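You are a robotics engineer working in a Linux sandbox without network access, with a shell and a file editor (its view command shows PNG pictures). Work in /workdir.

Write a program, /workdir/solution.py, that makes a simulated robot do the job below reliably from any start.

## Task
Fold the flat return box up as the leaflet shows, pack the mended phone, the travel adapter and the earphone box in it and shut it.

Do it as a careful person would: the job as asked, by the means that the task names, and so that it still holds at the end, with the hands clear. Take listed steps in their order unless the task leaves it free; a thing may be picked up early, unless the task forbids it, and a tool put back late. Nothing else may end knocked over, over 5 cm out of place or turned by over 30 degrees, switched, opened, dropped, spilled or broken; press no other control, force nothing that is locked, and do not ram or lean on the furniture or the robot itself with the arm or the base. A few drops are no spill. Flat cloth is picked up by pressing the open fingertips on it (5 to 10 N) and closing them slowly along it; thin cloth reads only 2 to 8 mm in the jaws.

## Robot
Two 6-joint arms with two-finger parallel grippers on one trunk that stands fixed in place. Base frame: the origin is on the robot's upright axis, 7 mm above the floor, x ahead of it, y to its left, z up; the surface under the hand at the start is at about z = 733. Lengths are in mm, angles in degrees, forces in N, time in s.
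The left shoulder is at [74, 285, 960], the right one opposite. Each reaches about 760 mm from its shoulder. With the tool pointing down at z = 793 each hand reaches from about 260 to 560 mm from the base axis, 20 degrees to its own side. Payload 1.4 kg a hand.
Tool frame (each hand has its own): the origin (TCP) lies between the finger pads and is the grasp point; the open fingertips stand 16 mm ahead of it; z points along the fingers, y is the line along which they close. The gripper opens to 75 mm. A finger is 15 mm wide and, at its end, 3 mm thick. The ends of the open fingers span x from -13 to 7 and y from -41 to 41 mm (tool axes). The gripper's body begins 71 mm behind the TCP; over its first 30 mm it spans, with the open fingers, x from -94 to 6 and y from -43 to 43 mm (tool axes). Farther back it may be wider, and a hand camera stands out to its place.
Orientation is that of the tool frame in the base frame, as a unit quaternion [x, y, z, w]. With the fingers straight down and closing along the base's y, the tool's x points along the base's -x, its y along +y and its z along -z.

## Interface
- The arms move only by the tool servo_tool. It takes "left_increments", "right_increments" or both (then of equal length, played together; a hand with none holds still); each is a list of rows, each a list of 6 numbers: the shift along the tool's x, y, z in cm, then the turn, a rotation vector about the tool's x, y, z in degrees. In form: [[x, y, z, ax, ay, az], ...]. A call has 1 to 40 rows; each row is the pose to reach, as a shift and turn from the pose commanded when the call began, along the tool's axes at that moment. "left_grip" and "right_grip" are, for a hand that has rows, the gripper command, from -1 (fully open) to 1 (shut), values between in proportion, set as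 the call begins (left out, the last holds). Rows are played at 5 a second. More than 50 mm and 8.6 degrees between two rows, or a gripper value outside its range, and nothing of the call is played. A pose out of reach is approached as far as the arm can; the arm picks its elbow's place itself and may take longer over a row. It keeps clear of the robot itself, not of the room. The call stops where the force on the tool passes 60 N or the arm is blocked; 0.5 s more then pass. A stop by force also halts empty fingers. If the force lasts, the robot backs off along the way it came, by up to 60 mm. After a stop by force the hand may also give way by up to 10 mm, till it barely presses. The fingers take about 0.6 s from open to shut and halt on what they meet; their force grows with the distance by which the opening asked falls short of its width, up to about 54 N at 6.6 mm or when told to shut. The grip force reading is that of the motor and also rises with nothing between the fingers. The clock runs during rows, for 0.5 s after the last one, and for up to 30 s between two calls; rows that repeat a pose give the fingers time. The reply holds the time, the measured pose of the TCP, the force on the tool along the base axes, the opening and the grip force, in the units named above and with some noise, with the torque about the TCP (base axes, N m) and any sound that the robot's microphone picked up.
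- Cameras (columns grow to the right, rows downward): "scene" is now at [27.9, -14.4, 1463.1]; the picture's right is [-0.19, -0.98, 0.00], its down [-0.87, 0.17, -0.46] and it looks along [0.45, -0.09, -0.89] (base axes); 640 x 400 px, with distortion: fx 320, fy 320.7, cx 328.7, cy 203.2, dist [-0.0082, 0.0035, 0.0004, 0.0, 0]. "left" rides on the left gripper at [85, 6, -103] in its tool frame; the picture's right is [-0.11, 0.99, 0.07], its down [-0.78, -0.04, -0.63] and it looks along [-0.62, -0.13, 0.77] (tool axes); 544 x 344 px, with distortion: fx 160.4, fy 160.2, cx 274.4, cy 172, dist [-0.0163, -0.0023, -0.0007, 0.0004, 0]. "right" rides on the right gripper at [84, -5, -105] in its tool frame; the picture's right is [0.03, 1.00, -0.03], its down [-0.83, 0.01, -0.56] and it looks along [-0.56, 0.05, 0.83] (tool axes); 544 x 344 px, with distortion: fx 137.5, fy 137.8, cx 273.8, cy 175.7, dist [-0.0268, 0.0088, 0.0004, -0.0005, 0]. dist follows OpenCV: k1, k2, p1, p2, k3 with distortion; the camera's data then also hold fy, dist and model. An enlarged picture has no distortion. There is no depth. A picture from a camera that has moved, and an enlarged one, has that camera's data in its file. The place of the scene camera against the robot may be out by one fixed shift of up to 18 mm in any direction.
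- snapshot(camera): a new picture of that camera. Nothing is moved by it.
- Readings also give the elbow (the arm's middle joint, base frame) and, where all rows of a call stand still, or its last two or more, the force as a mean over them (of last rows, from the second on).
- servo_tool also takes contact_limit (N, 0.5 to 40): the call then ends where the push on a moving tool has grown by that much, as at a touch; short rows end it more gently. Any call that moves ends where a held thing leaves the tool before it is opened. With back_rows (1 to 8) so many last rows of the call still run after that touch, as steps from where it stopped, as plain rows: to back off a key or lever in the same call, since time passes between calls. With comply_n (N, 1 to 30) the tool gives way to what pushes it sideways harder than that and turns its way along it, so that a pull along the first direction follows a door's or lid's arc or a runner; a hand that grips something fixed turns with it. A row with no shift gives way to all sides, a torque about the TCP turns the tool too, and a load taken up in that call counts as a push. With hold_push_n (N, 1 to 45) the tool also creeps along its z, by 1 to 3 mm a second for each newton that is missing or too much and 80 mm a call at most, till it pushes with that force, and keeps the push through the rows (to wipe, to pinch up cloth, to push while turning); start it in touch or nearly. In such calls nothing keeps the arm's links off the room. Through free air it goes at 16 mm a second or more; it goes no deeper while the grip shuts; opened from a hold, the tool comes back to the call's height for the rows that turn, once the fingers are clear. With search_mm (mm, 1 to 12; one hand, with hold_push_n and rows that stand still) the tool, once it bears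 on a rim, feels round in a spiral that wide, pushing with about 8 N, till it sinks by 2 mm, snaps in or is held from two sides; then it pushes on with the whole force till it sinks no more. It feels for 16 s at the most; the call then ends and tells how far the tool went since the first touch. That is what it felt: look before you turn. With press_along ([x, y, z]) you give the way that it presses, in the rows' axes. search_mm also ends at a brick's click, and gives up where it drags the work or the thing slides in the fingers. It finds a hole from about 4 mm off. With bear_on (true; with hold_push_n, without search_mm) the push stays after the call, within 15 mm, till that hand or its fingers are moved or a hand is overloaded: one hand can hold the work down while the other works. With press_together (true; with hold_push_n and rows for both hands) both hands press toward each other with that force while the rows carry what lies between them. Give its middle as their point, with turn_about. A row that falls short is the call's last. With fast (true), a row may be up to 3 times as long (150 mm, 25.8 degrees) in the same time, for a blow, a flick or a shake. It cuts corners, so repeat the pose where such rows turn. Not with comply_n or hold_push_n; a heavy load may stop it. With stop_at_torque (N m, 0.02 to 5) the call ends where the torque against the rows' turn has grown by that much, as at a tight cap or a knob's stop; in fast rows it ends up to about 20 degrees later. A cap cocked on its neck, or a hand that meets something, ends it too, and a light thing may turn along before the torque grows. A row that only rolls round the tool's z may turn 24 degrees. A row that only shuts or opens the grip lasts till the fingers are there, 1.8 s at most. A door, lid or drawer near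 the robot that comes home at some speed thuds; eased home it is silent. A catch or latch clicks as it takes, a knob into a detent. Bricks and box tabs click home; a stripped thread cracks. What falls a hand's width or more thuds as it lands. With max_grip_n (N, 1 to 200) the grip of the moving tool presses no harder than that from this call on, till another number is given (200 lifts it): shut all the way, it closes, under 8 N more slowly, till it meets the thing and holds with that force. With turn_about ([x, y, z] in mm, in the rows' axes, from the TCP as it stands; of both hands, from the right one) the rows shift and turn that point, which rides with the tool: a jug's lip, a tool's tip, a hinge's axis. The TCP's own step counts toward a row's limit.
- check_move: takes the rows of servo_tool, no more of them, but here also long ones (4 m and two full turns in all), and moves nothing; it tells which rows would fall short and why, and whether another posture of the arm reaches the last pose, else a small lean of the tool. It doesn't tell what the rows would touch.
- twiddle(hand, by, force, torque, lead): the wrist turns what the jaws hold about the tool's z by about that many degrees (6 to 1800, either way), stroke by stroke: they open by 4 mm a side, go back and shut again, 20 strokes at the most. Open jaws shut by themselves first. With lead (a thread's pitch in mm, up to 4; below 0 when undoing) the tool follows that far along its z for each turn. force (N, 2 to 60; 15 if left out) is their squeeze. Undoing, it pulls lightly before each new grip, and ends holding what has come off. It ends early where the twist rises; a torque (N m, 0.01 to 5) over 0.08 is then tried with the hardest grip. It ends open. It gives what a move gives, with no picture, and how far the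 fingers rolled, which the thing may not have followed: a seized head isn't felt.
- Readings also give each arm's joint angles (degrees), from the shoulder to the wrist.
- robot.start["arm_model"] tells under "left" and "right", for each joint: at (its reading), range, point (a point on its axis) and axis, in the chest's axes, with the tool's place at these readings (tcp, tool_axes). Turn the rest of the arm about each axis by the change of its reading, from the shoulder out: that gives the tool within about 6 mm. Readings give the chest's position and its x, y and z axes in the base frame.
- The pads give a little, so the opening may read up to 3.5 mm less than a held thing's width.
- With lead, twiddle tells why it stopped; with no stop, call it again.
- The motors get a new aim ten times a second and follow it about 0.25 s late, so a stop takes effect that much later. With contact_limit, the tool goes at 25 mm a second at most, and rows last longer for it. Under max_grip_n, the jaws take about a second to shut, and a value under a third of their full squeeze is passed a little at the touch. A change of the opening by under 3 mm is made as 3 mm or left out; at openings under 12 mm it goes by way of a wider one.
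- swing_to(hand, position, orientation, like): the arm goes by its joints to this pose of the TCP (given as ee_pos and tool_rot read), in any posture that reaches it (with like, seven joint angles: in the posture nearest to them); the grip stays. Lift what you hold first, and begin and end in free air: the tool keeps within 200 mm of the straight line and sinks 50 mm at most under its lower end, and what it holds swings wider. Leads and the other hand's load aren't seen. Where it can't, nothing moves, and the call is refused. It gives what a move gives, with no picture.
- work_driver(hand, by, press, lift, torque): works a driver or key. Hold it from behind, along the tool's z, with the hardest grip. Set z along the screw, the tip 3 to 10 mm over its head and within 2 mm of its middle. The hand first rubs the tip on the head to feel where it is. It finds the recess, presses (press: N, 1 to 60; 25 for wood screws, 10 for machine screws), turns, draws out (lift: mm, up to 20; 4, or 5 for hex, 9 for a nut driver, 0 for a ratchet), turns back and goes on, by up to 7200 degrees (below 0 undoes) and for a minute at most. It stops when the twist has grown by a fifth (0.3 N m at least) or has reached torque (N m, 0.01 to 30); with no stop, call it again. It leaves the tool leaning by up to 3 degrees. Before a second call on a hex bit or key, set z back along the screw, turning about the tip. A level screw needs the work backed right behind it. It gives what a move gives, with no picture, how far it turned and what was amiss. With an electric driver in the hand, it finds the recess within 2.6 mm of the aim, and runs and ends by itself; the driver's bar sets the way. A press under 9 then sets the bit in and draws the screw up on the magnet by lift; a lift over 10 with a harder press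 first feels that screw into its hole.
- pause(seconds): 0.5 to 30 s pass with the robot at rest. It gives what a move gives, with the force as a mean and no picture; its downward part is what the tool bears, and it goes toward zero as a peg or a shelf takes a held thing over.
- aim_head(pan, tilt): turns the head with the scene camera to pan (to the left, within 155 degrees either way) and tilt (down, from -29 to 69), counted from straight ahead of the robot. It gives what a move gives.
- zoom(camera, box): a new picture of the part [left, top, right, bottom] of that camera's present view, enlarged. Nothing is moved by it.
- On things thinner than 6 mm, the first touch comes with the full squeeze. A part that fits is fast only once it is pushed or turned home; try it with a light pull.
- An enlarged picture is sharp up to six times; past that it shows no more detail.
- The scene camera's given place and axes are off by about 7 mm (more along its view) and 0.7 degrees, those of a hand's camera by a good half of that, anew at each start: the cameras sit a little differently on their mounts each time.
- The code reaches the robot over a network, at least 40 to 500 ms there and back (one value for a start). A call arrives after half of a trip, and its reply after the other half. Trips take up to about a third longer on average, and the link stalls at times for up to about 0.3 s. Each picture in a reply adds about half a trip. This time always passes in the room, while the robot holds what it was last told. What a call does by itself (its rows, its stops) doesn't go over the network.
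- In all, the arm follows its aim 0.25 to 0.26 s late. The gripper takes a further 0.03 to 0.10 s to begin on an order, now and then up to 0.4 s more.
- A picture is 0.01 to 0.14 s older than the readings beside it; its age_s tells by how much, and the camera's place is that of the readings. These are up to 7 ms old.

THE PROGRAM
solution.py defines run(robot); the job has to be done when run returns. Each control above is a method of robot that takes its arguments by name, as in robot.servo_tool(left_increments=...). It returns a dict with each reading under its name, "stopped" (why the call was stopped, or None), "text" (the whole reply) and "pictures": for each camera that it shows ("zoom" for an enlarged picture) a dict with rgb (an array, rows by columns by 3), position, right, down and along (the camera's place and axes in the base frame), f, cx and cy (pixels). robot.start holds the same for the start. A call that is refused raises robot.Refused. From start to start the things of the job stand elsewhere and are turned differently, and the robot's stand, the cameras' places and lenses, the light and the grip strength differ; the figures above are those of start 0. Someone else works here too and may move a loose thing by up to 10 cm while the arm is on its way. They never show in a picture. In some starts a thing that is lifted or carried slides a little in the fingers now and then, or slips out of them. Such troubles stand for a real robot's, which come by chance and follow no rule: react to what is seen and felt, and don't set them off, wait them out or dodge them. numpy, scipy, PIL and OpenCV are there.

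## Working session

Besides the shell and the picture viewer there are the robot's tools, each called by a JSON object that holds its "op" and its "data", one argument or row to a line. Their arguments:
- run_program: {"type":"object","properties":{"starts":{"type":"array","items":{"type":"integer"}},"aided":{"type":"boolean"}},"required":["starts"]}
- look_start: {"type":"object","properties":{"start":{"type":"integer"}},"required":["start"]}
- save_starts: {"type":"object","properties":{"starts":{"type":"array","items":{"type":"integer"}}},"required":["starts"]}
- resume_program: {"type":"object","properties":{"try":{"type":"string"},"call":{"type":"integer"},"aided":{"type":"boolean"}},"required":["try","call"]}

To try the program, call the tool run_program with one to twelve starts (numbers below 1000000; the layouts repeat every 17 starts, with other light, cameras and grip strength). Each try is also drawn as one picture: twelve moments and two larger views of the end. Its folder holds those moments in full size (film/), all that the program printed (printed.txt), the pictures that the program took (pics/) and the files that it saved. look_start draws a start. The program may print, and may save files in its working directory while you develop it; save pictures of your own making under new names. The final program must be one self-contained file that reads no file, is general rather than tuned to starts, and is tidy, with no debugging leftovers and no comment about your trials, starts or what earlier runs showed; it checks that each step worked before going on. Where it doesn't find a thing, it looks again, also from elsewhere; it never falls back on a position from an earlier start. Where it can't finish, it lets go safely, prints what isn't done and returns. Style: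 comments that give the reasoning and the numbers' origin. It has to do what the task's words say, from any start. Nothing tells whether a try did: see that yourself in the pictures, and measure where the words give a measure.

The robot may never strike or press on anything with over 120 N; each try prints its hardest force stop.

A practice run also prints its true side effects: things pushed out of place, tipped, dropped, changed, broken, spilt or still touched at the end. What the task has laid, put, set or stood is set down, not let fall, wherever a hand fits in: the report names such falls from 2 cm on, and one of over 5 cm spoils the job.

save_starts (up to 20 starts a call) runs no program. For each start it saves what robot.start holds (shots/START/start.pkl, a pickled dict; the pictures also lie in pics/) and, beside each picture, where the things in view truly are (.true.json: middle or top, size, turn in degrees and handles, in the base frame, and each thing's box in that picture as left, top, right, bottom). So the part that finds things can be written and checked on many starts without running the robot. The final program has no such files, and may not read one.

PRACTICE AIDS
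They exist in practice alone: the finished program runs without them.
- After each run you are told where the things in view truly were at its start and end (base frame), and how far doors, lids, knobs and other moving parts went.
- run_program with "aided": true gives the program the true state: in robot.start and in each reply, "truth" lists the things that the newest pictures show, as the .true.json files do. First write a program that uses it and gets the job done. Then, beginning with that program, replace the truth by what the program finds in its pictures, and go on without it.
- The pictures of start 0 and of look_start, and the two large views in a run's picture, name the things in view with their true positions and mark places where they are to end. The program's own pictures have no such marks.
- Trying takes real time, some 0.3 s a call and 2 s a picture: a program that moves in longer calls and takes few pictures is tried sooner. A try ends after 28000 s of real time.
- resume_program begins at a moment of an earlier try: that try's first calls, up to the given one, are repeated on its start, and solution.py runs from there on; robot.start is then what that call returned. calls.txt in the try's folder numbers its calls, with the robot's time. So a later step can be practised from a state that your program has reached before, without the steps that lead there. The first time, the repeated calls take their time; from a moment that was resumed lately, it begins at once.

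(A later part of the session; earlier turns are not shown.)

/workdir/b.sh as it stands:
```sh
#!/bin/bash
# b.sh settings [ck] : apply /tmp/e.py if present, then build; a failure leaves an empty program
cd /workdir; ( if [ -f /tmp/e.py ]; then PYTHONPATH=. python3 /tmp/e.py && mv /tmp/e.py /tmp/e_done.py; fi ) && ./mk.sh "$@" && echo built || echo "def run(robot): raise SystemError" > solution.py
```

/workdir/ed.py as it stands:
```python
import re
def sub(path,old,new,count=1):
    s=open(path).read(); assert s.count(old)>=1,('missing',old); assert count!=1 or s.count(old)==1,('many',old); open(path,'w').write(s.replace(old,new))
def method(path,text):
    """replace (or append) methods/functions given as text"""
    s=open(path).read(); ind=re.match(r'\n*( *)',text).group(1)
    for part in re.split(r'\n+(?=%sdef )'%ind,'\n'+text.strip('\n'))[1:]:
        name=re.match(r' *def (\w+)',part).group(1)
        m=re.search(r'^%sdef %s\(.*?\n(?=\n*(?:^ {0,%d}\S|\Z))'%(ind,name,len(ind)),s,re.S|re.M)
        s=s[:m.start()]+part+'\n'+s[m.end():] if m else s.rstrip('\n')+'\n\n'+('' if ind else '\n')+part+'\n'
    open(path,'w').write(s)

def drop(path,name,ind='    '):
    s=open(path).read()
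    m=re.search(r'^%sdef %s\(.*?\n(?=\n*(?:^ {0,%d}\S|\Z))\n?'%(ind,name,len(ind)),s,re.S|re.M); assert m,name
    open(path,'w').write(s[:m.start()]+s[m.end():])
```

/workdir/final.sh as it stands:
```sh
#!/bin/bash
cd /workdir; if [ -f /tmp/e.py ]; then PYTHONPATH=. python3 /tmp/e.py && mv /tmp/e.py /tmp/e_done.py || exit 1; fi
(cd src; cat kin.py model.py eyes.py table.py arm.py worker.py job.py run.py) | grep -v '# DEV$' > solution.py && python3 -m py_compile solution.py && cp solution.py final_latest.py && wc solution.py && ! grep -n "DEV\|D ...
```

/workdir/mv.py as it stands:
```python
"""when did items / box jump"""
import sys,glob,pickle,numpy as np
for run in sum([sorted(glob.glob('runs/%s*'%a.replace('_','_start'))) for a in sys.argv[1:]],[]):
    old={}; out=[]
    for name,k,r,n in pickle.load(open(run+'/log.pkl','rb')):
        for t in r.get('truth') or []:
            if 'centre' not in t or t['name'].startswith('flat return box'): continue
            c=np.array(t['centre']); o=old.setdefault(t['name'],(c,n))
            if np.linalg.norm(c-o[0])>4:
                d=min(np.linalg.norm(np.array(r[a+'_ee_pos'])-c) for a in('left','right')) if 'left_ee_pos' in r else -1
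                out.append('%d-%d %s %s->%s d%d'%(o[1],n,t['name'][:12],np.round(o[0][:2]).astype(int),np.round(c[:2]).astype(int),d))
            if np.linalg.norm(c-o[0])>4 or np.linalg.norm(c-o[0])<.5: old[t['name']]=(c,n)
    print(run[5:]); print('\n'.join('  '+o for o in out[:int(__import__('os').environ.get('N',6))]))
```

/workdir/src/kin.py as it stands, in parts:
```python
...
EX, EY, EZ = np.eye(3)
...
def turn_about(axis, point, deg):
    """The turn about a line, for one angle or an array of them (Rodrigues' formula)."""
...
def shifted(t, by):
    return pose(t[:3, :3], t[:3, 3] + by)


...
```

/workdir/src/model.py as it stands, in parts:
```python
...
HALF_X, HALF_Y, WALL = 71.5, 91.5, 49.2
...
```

```bash
cd /workdir && cat src/worker.py
```

```text
# ---------------------------------------------------------------- looking, and moves that all steps use
HOLD = 36.0          # N on the card: with a friction of 0.45 on the table it withstands the prying finger
NO_PUSH = np.zeros(3)
FLAT = np.array([1.0, 1.0, 0.0])
# Poses for pictures of the blank, spread like those of the folding: fingertip (mm from the box), heading, leans.
SURVEY_POSES = [((-20, 20, 90), 180, 0, 0), ((-30, 110, 70), 180, 0, 35), ((-70, 60, 70), 120, -25, 10), ((20, 30, 70), 240, 10, 10),
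                ((-40, -50, 70), 160, -10, 20), ((60, 100, 80), 210, 5, -5), ((-80, 20, 60), 170, -18, 0), ((110, 30, 70), 100, -10, 30)]


def attitude(heading, lean_x=0.0, lean_y=0.0, sign=1):
    """Tool axes with the camera side toward heading and the hand leaning toward +x, +y; sign -1 mirrors in y."""
    return rotv(np.radians([-sign * lean_y, lean_x, 0])) @ rot(EZ, sign * (heading - 180)) @ DOWN


def tip_at(axes, point, tip=TIP):
    """The tool pose that puts its point tip at a point."""
    return pose(axes, np.asarray(point, float) - axes @ np.asarray(tip, float))


class Worker:
    """Knows where the box is and how far each crease is folded."""

    def __init__(self, robot):
        self.robot, self.rig = robot, Rig(robot)
        self.box = flat_pose(430, -50, 740, 0)       # the middle of the search
        self.angles = dict.fromkeys(FOLDS + ["rock"], 0.0)
        self.scene_error = np.eye(4)
        self.palettes = {}
        self.working = {}                            # the folds that the present step may change, with their ranges
        self.attempt = 0                             # how often the present step has failed
        self.held = None                             # the arm that pins the card, and where
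        self.overview = self.table = None

    def scene(self):
        """A whole picture of the scene camera; enlarged ones are cut from its view."""
        self.overview = View(self.robot.snapshot(camera="scene")["pictures"]["scene"])
        self.overview.pose = self.overview.given @ self.scene_error
        if not self.table:
            self.palettes["scene"] = palette(self.overview, self.box[2, 3])
        return Sight(self.overview, *self.palettes["scene"])

    def zoom(self, points, margin):
        """An enlarged scene picture of these points and so many mm around them."""
        pixels = self.overview.project(np.reshape(points, (-1, 1, 3)) + margin * np.r_[np.eye(3), -np.eye(3)]).reshape(-1, 2)
        size = self.overview.size
        corners = np.r_[np.clip(pixels.min(0), 0, size - 40), np.clip(pixels.max(0), 40, size)]
        view = View(self.robot.zoom(camera="scene", box=[int(c) for c in corners])["pictures"]["zoom"])
        view.pose = view.given @ self.scene_error
        return Sight(view, *self.palettes["scene"], self.table.lookalikes(view) if self.table else 0)

    def hand_sight(self, arm):
        return Sight(self.rig.hand_view(arm), *self.palettes[arm.name], from_hand=True)

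    def corners(self, angles):
        return np.vstack([apply(self.box @ t, CORNERS[name]) for name, t in panel_poses(angles).items()])

    def rise(self, name):
        """How high a panel reaches over the table."""
        return apply(panel_poses(self.angles)[name], CORNERS[name])[:, 2].max()

    def look(self, arm=None, folds=None):
        """Find the box anew, and the folds given as name: (least, expected, most).

        From above a fold hardly shows, so the camera of a free hand beside it helps. If the model doesn't fit, the box
        may have been moved, or else another fold has changed.
        """
        folds = folds or {}
        guess = {**self.angles, **{name: f[1] for name, f in folds.items()}}
        asked = {name: f[::2] for name, f in folds.items()}
        # Once the inner wall is latched, the tray's folds can't change.
        others = [{name: (-50 if "ear" in name else 0, 125) for name in group}
                  for group in LID_GROUPS + TRAY_GROUPS * int(self.angles["inner"] != 90) if any(self.angles[name] for name in group)]
        lid_is_flat = not (self.angles["back"] or "back" in folds)          # but it may have come to rest on something
        others += [{"back": (0, 15)}] * lid_is_flat
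        close = [self.hand_sight(arm)] if arm else []
        for shift, turn, free in [(20, 8, asked), (140, 50, asked)] + [(140, 50, {**other, **asked}) for other in others]:
            scene = self.zoom(self.corners(guess), shift + 10)
            _, box, angles = fit_box([scene] + close, self.box, guess, free, shift, turn)
            if shift > 20:          # a wide search ends only near the best place
                _, box, angles = fit_box([scene] + close, box, guess, free, 20, 8)
            self.saw(scene, close, box, angles, {n: (f[0], guess[n], f[1]) for n, f in free.items()}, guess)  # DEV
            if scene.misfit(box, angles) < 0.12:          # blur and shadows account for a few percent
                self.box, self.angles = box, {**angles, "back": 0.0} if lid_is_flat else angles
                return self.angles
        raise Failed("the box does not look as it should")

    def check(self, arm=None, expected=None):
        """Look what has become of the folds that are being worked on."""
        guess = {**self.angles, **(expected or {})}
        return self.look(arm, {name: (least, guess[name], most) for name, (least, most) in self.working.items()})

    def find_blank(self):
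        """Find the flat blank. Its known size and level lie also correct the scene camera and give the table's height."""
        self.park(*self.rig.arms)
        for pan, tilt in ((-4, 61), (20, 58), (-28, 58)):
            self.rig.take(self.robot.aim_head(pan=pan, tilt=tilt))
            sight = self.scene()
            fits = [fit_box([sight], flat_pose(430, 8 * pan, self.box[2, 3], yaw), {}, {}, 220, 55) for yaw in (0, 90, 180, 270)]
            self.box = max(fits, key=lambda fit: fit[0])[1]
            if sight.misfit(self.box, {}) > 0.25:
                continue
            view = self.zoom(self.corners({}), 25).view
            found = locate_camera(view, inv(self.box) @ view.pose)
            if found:
                seen = view.given @ inv(found[0])
                self.box = flat_pose(*seen[:3, 3], yaw_of(seen))
                self.scene_error = inv(view.given) @ self.box @ found[0]
                sight.view.pose = sight.view.given @ self.scene_error
                self.table = Table(sight, self.box)
                self.zero()  # DEV
                return
        raise Failed("the flat box is not to be seen")

    def survey(self):
        """With the hands out of the way, note where the other things stand now: someone may have moved one."""
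        self.release()
        self.park(*self.rig.arms)
        self.table.note_things(self.scene(), self.box, self.angles)

    def calibrate(self, poses):
        """Learn each arm's reading errors from its camera's pictures of the flat blank."""
        before = self.box
        for arm in self.rig.arms:
            arm.sightings, misses = [], []
            for point, *turn in poses:
                target = tip_at(attitude(*turn, arm.sign), self.box[:3, 3] + np.multiply(point, (1, arm.sign, 1)))
                if not self.can_reach(arm, target):
                    continue
                self.rig.move({arm: target}, speed=160, dwell=2, free=True)
                view = self.rig.hand_view(arm)
                camera = inv(self.box) @ view.pose
                found = locate_camera(view, aim_at_blank(view, camera) if len(arm.sightings) < 3 else camera)
                if found:
                    self.palettes.setdefault(arm.name, palette(view, self.box[2, 3]))
                    arm.sightings.append((view.q, self.box @ found[0], found[1]))
                    misses = arm.calibrate()
            self.robot.note(arm.name, np.array(misses), arm.errors[:9])  # DEV
            self.park(arm)
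            if np.sum(np.less(misses, 3)) < len(poses) / 2:          # in standard deviations
                raise Failed(f"the {arm.name} hand's pictures of the flat box don't agree")
        self.look()
        if gap(before, self.box)[0] > 4:
            raise Failed("the flat box moved while it was measured")

    @property
    def facing(self):
        """1 if the lid points away from the robot, -1 if the box lies the other way round."""
        return 1 if self.box[0, 0] >= 0 else -1

    @property
    def frame(self):
        """The box frame, turned half round if need be: the two sides are alike either way."""
        return self.box @ np.diag([self.facing, self.facing, 1, 1])

    def side_of(self, arm):
        return "left side" if arm.sign == self.facing else "right side"

    def at(self, axes, point, tip=TIP):
        """Like tip_at, with axes and point in the box frame."""
        return self.frame @ tip_at(axes, point, tip)

    def along(self, vector):
        return self.frame[:3, :3] @ np.asarray(vector, float)

    def tip(self, arm):
        return apply(inv(self.frame) @ arm.now, TIP)

    @staticmethod
    def can_reach(arm, target):
        """Within the joints' ranges, and with camera and wrist off the shoulder plate (x under 145, z about 885)."""
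        parts = apply(target, [(90, 0, -122), (-44, 0, -165)])
        clear = np.hypot(np.maximum(parts[:, 0] - 145, 0), parts[:, 2] - 885) > (50, 85)
        return clear.all() and arm.margin(arm.reach(target, arm.q_goal)) > 5

    def is_at(self, place, within_x, within_y, within_yaw):
        off = inv(place) @ self.box
        return abs(off[0, 3]) < within_x and abs(off[1, 3]) < within_y and abs(yaw_of(off)) < within_yaw

    @staticmethod
    def on_side(arm, angle, radius, outside=3.0, x=0.0, crease=HALF_Y):
        """A point of a side or wing on the arm's side of the box, folded up by an angle."""
        return (x, arm.sign * crease, CARD / 2) + rot(EX, arm.sign * angle) @ (0, arm.sign * radius, -outside)

    def raised(self, tool, height):
        return shifted(tool, EZ * max(0.0, self.box[2, 3] + height - apply(tool, TIP)[2]))

    def travel(self, targets, height=90.0, grip=None):
        """Up, across with the fingertips at least so high over the table, and down to the targets."""
        paths = {arm: [self.raised(arm.goal, height), self.raised(target, height), target] for arm, target in targets.items()}
        for arm, path in paths.items():
            if gap(*path[:2])[1] > 130:          # the short way round might lead past the wrist's stop
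                path.insert(1, pose(attitude(160, -5, 10, arm.sign), (path[0][:3, 3] + path[1][:3, 3]) / 2))
        self.rig.move(paths, speed=160, push=dict.fromkeys(targets, NO_PUSH),
                      grip=dict.fromkeys(targets, grip) if np.isscalar(grip) else grip, dwell=1)

    def park(self, *arms):
        """Out of the scene camera's view of the table, by a way that keeps each hand off its own upper arm."""
        parked = {arm: pose(attitude(195, sign=arm.sign), (250, arm.sign * 375, 930)) for arm in arms}
        paths = {}
        for arm, target in parked.items():
            if gap(arm.goal, target)[0] > 30:
                up = self.raised(arm.goal, 120)
                paths[arm] = [up, shifted(blend(up, target, 0.4), max(0.0, 340 - up[0, 3]) * EX), target]
        self.rig.move(paths, speed=180, push=dict.fromkeys(arms, NO_PUSH))
        # Only out here can the jaws shut without catching anything.
        self.rig.move({arm: arm.goal for arm in arms if arm.width > 3}, grip=dict.fromkeys(arms, 0), dwell=3)
        self.say("park")  # DEV

    def let_up(self, arm, by=(0, 0, 30)):
        """Take the push off where the hand is, then move away."""
        if self.held and self.held[0] is arm:
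            self.held = None
        here = arm.stay()
        self.rig.move({arm: [here, shifted(here, self.along(by))]}, push={arm: NO_PUSH}, speed=70, roughly=True)
        if arm.adrift:
            self.rig.anchor(arm)

    def release(self):
        """The pinning hand draws back the way it leans, which is away from the other hand."""
        if self.held:
            arm = self.held[0]
            self.let_up(arm, (0, 18 * arm.sign, 50))

    def back_off(self):
        """After trouble: both hands let go and draw back upward, the higher one first."""
        rig, arms = self.rig, sorted(self.rig.arms, key=lambda arm: -self.tip(arm)[2])
        # Hands at the lid or behind the tray leave sideways: rising, they would drag the box along by its lid.
        at_lid = [arm for arm in arms if self.angles["back"] > 25 and abs(self.tip(arm)[1]) < 100]
        on_lid = [arm for arm in at_lid if self.tip(arm)[2] > 58]
        with suppress(Failed):
            rig.move({arm: arm.stay() for arm in arms}, push=dict.fromkeys(arms, NO_PUSH),
                     grip={arm: OPEN if arm in on_lid else arm.width + 20 for arm in arms}, dwell=4, max_grip_n=200)
        for aside, arm in product((0, 30, 60), arms):          # aside, if the trunk or the other hand is in the way
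            x, y, z = self.tip(arm)
            lack = (190 if arm in on_lid else 125) - z
            with suppress(Failed):
                if arm in at_lid and (arm in on_lid or x > HALF_X) and arm.sign * y < 130:
                    self.let_up(arm, (15, 160 * arm.sign - y, 25))
                if lack > 15 or arm.adrift:
                    self.let_up(arm, (aside * (arm.now[0, 3] < 330), aside * arm.sign, np.clip(lack, 0, 35 if aside == 30 else 200)))

    def hold(self, arm, x, y, brace, *turn):
        """Pin the card down with shut fingertips, the hand leaning out of the other's way."""
        if self.held != (arm, x, y):
            self.release()
            other, place = self.rig.other(arm), self.at(attitude(*turn, arm.sign), (x, arm.sign * y, 0))
            self.travel({arm: shifted(place, 30 * EZ),
                         other: self.at(attitude(180, 0, 15, other.sign), (max(x - 60, -20), other.sign * 170, 90))}, grip=0)
            self.rig.move({arm: place}, speed=45)
            # Under load the fingertips tend to creep toward the hand's camera.
            self.rig.move({arm: arm.now}, push={arm: self.along((0, -brace * arm.sign, -HOLD)) - 2 * place[:3, 0]}, dwell=1)
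            self.held = (arm, x, y)
            self.say("hold", arm)  # DEV
            self.look()
            if np.linalg.norm(self.tip(arm) - (x, arm.sign * y, 0)) > 22:
                raise Failed("the finger does not pin the card where it should")

    def bring(self, x, borne):
        """Carry the box by a raised side to the place for the next step, unless it is there."""
        def place():          # a box that lies the wrong way round takes two turns: the wrist rolls 130 degrees
            return self.table.station(x, borne) if self.facing > 0 else self.table.station(x - 45, borne, -50)
        to = self.box
        for _ in range(4):
            if self.is_at(shifted(place(), 3 * EX), 11, 15 if self.attempt else 25, 6):
                return
            self.survey()
            to = shifted(place(), np.clip((to - self.box)[:3, 3], -15, 15))          # allow for what the last move missed by
            arm = self.rig.left if -90 < yaw_of(self.box) < -15 or self.angles["right side"] < 50 else self.rig.right
            angle = min(self.angles[self.side_of(arm)], 92)
            turning = gap(self.box, to)[1] > 20
            lean, forward = (-12, -40) if self.angles["back"] + self.angles["lid"] > 60 else (0, 45 * turning)          # off a steep lid
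            grasp = self.at(attitude(180, lean, 90 - angle, arm.sign), self.on_side(arm, angle, 29, 0, forward * self.facing))
            self.travel({arm: shifted(grasp, 35 * EZ)}, grip=40)
            self.rig.move({arm: grasp}, speed=60, dwell=1)
            self.rig.move({arm: grasp}, grip={arm: 0}, dwell=5, max_grip_n=20)
            self.say("pinch", arm)  # DEV
            # It turns about the middle of the whole sheet, and then high enough to pass over the items. The hand rolls
            # outward by as much as the floor sags in the side's crease.
            middle, held = pose(p=(58, 0, 0)), inv(self.box) @ arm.now
            side = np.sign(held[1, 3])
            lifted = shifted(turn_about(EX, (0, side * HALF_Y, 0), -27 * side * turning) @ held, (50 if turning else 6) * EZ)
            path = [blend(self.box @ middle, to @ middle, s) @ inv(middle) @ lifted for s in np.linspace(0, 1, 7)]
            if FINE:  # DEV
                for p in path: self.rig.move({arm: p}, speed=70); self.say("z " + I([self.robot.truth[n]["centre"][2] - self.box[2, 3] + self.W[2, 3] for n in ("box", "lid flap", "inner wall", "left lid wing", "right lid wing")]), arm)  # DEV
                path = path[-1:]  # DEV
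            try:
                self.rig.move({arm: path + [to @ held]}, speed=70, dwell=1)
                self.rig.insist([arm], {arm: NO_PUSH}, FLAT)
            finally:          # the box is wherever the hand has got to
                carried = arm.now @ inv(held)
                self.box = flat_pose(*carried[:2, 3], to[2, 3], yaw_of(carried))
            self.say("brought", arm)  # DEV
            self.rig.move({arm: arm.stay()}, push={arm: NO_PUSH})
            self.rig.move({arm: arm.goal}, grip={arm: 30}, dwell=3, max_grip_n=200)
            self.park(arm)
            self.look(None, {name: (0, self.angles[name], 95) for name in FOLDS if "side" in name})
```

```bash
cd /workdir && cat > /tmp/e.py <<'EOF'
from ed import *
sub("src/worker.py", """            # It turns about the middle of the whole sheet, and then high enough to pass over the items. The hand rolls
            # outward by as much as the floor sags in the side's crease.
""", """            # It turns about the middle of the whole sheet, and then high enough to pass over the items. The hand rolls
            # outward by as much as the floor sags in the side's crease, and tips the drooping lid end up.
""")
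sub("src/worker.py", """            lifted = shifted(turn_about(EX, (0, side * HALF_Y, 0), -27 * side * turning) @ held, (50 if turning else 6) * EZ)
""", """            level = turn_about(EY, (45, 0, 0), -5 * turning) @ turn_about(EX, (0, side * HALF_Y, 0), -27 * side * turning)
            lifted = shifted(level @ held, (75 if turning else 6) * EZ)
""")
EOF
./b.sh "TRIES=1;FINE=1;LAST=3" runs/142_start112/ck_03_121.txt; cat /tmp/mv.py; grep -n "def turn_about" -A6 src/kin.py
```

```text
built
import pickle,sys,numpy as np
for r in sys.argv[1:]:
    L=pickle.load(open('runs/%s_start%s/log.pkl'%tuple(r.split('_')),'rb')); last={}; out=[]
    for n,k,rep,c in L:
        if c>330: break
        for t in rep.get('truth') or []:
            if t['name'] in('travel adapter','earphone box','mended phone'):
                p=np.array(t['centre']); o=last.setdefault(t['name'],p)
                if np.abs(p-o).max()>4: out.append('%d %s %s'%(c,t['name'][:3],p.round().astype(int).tolist())); last[t['name']]=p
    print(r,*out,sep=' | ')
63:def turn_about(axis, point, deg):
64-    """The turn about a line, for one angle or an array of them (Rodrigues' formula)."""
65-    g = np.zeros((4, 4))
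66-    g[:3, :3] = np.cross(np.eye(3), unit(axis))
67-    g[:3, 3] = -g[:3, :3] @ np.asarray(point, float)
68-    a = np.radians(deg)
69-    return np.eye(4) + np.multiply.outer(np.sin(a), g) + np.multiply.outer(1 - np.cos(a), g @ g)
```

{"op": "resume_program", "data": {
  "try": "runs/142_start112",
  "call": 121,
  "aided": true
}}

```text
start 112: the program ran to its end; ended at 415 s after 50 calls; force stops 0; side effects: none; picture: runs/144_start112/film.png
truly, at the start (base frame, mm): flat return box middle [434.0, -66.0, 748.0], turned 84.0 degrees; mended phone middle [362.0, 169.0, 755.0], turned 157.0 degrees; flat return box inside top [432.0, -66.0, 750.0], turned 84.0 degrees; travel adapter middle [319.0, -244.0, 757.0], turned -5.0 degrees; earphone box middle [388.0, -363.0, 757.0], turned 171.0 degrees; flat return box right back ear middle [352.0, 60.0, 748.0], turned to 0.0 degrees (shut 90.0, open 0.0); flat return box right lid wing middle [257.0, 60.0, 748.0], turned to 0.0 degrees (shut 90.0, open 0.0); flat return box left back ear middle [326.0, -171.0, 748.0], turned to 0.0 degrees (shut 90.0, open 0.0); flat return box left side middle [421.0, -181.0, 748.0], turned to 0.0 degrees (shut 90.0, open 0.0); flat return box right side middle [447.0, 50.0, 748.0], turned to 0.0 degrees (shut 90.0, open 0.0); flat return box back wall middle [338.0, -55.0, 748.0], turned to -0.0 degrees (shut 90.0, open 0.0); flat return box lid middle [248.0, -45.0, 748.0], turned to -0.0 degrees (shut 90.0, open 0.0); narrow blue plug middle [418.0, 206.0, 750.0], turned -115.0 degrees; flat return box left lid wing middle [233.0, -150.0, 748.0], turned to 0.0 degrees (shut 90.0, open 0.0); flat return box left front ear middle [518.0,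 -192.0, 748.0], turned to -0.0 degrees (shut 90.0, open 0.0); blue charging lead middle [318.0, 275.0, 749.0]
truly, at the end (base frame, mm): flat return box middle [430.0, -9.0, 748.0], turned -89.0 degrees; mended phone middle [362.0, 169.0, 755.0], turned 157.0 degrees; flat return box inside top [432.0, -9.0, 750.0], turned -89.0 degrees; travel adapter middle [323.0, -246.0, 757.0], turned -2.0 degrees; earphone box middle [388.0, -363.0, 757.0], turned 171.0 degrees; blue charging lead middle [318.0, 275.0, 749.0]; green charging lead middle [324.0, 472.0, 749.0]; narrow green plug middle [392.0, 407.0, 750.0], turned -139.0 degrees; wide blue plug middle [417.0, 337.0, 751.0], turned -63.0 degrees; wide green plug middle [440.0, 447.0, 751.0], turned -110.0 degrees; narrow blue plug middle [418.0, 206.0, 750.0], turned -115.0 degrees; flat return box left front ear middle [338.0, 101.0, 772.0], turned to -39.3 degrees (shut 90.0, open 0.0); flat return box left side middle [429.0, 83.0, 773.0], turned to 89.0 degrees (shut 90.0, open 0.0); flat return box right front ear middle [362.0, -75.0, 776.0], turned to 89.2 degrees (shut 90.0, open 0.0); flat return box right side middle [431.0, -103.0, 773.0], turned to 82.2 degrees (shut 90.0, open 0.0); charger switch middle [585.0, 470.0, 809.0], slid to 0.0 (shut 0.0, open 14.0)
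truly, parts that move: flat return box right back ear turns from 90 (shut) to 0 (open) degrees: 0 at the start, -39.5 to 0 on the way, -39.4 at the end; flat return box right lid wing turns from 90 (shut) to 0 (open) degrees: 0 at the start, 0 to 0.9 on the way, 0.9 at the end; flat return box left back ear turns from 90 (shut) to 0 (open) degrees: 0 at the start, -39.4 to 0 on the way, -39.4 at the end; flat return box left side turns from 90 (shut) to 0 (open) degrees: 0 at the start, 0 to 92 on the way, 89 at the end; flat return box right side turns from 90 (shut) to 0 (open) degrees: 0 at the start, 0 to 89.6 on the way, 82.2 at the end; flat return box back wall turns from 90 (shut) to 0 (open) degrees: -0 at the start, -6.4 to 5.8 on the way, 1.5 at the end; flat return box lid turns from 90 (shut) to 0 (open) degrees: -0 at the start, -4.5 to 4.9 on the way, 2.1 at the end; flat return box left lid wing turns from 90 (shut) to 0 (open) degrees: 0 at the start, 0 to 0 on the way, 0 at the end
```

```bash
cd /workdir && cat > /tmp/e.py <<'EOF'
from ed import *
sub("src/worker.py", "(75 if turning else 6)", "(80 if turning else 6)")
EOF
./final.sh
```

```text
  1916  14150 108718 solution.py
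```

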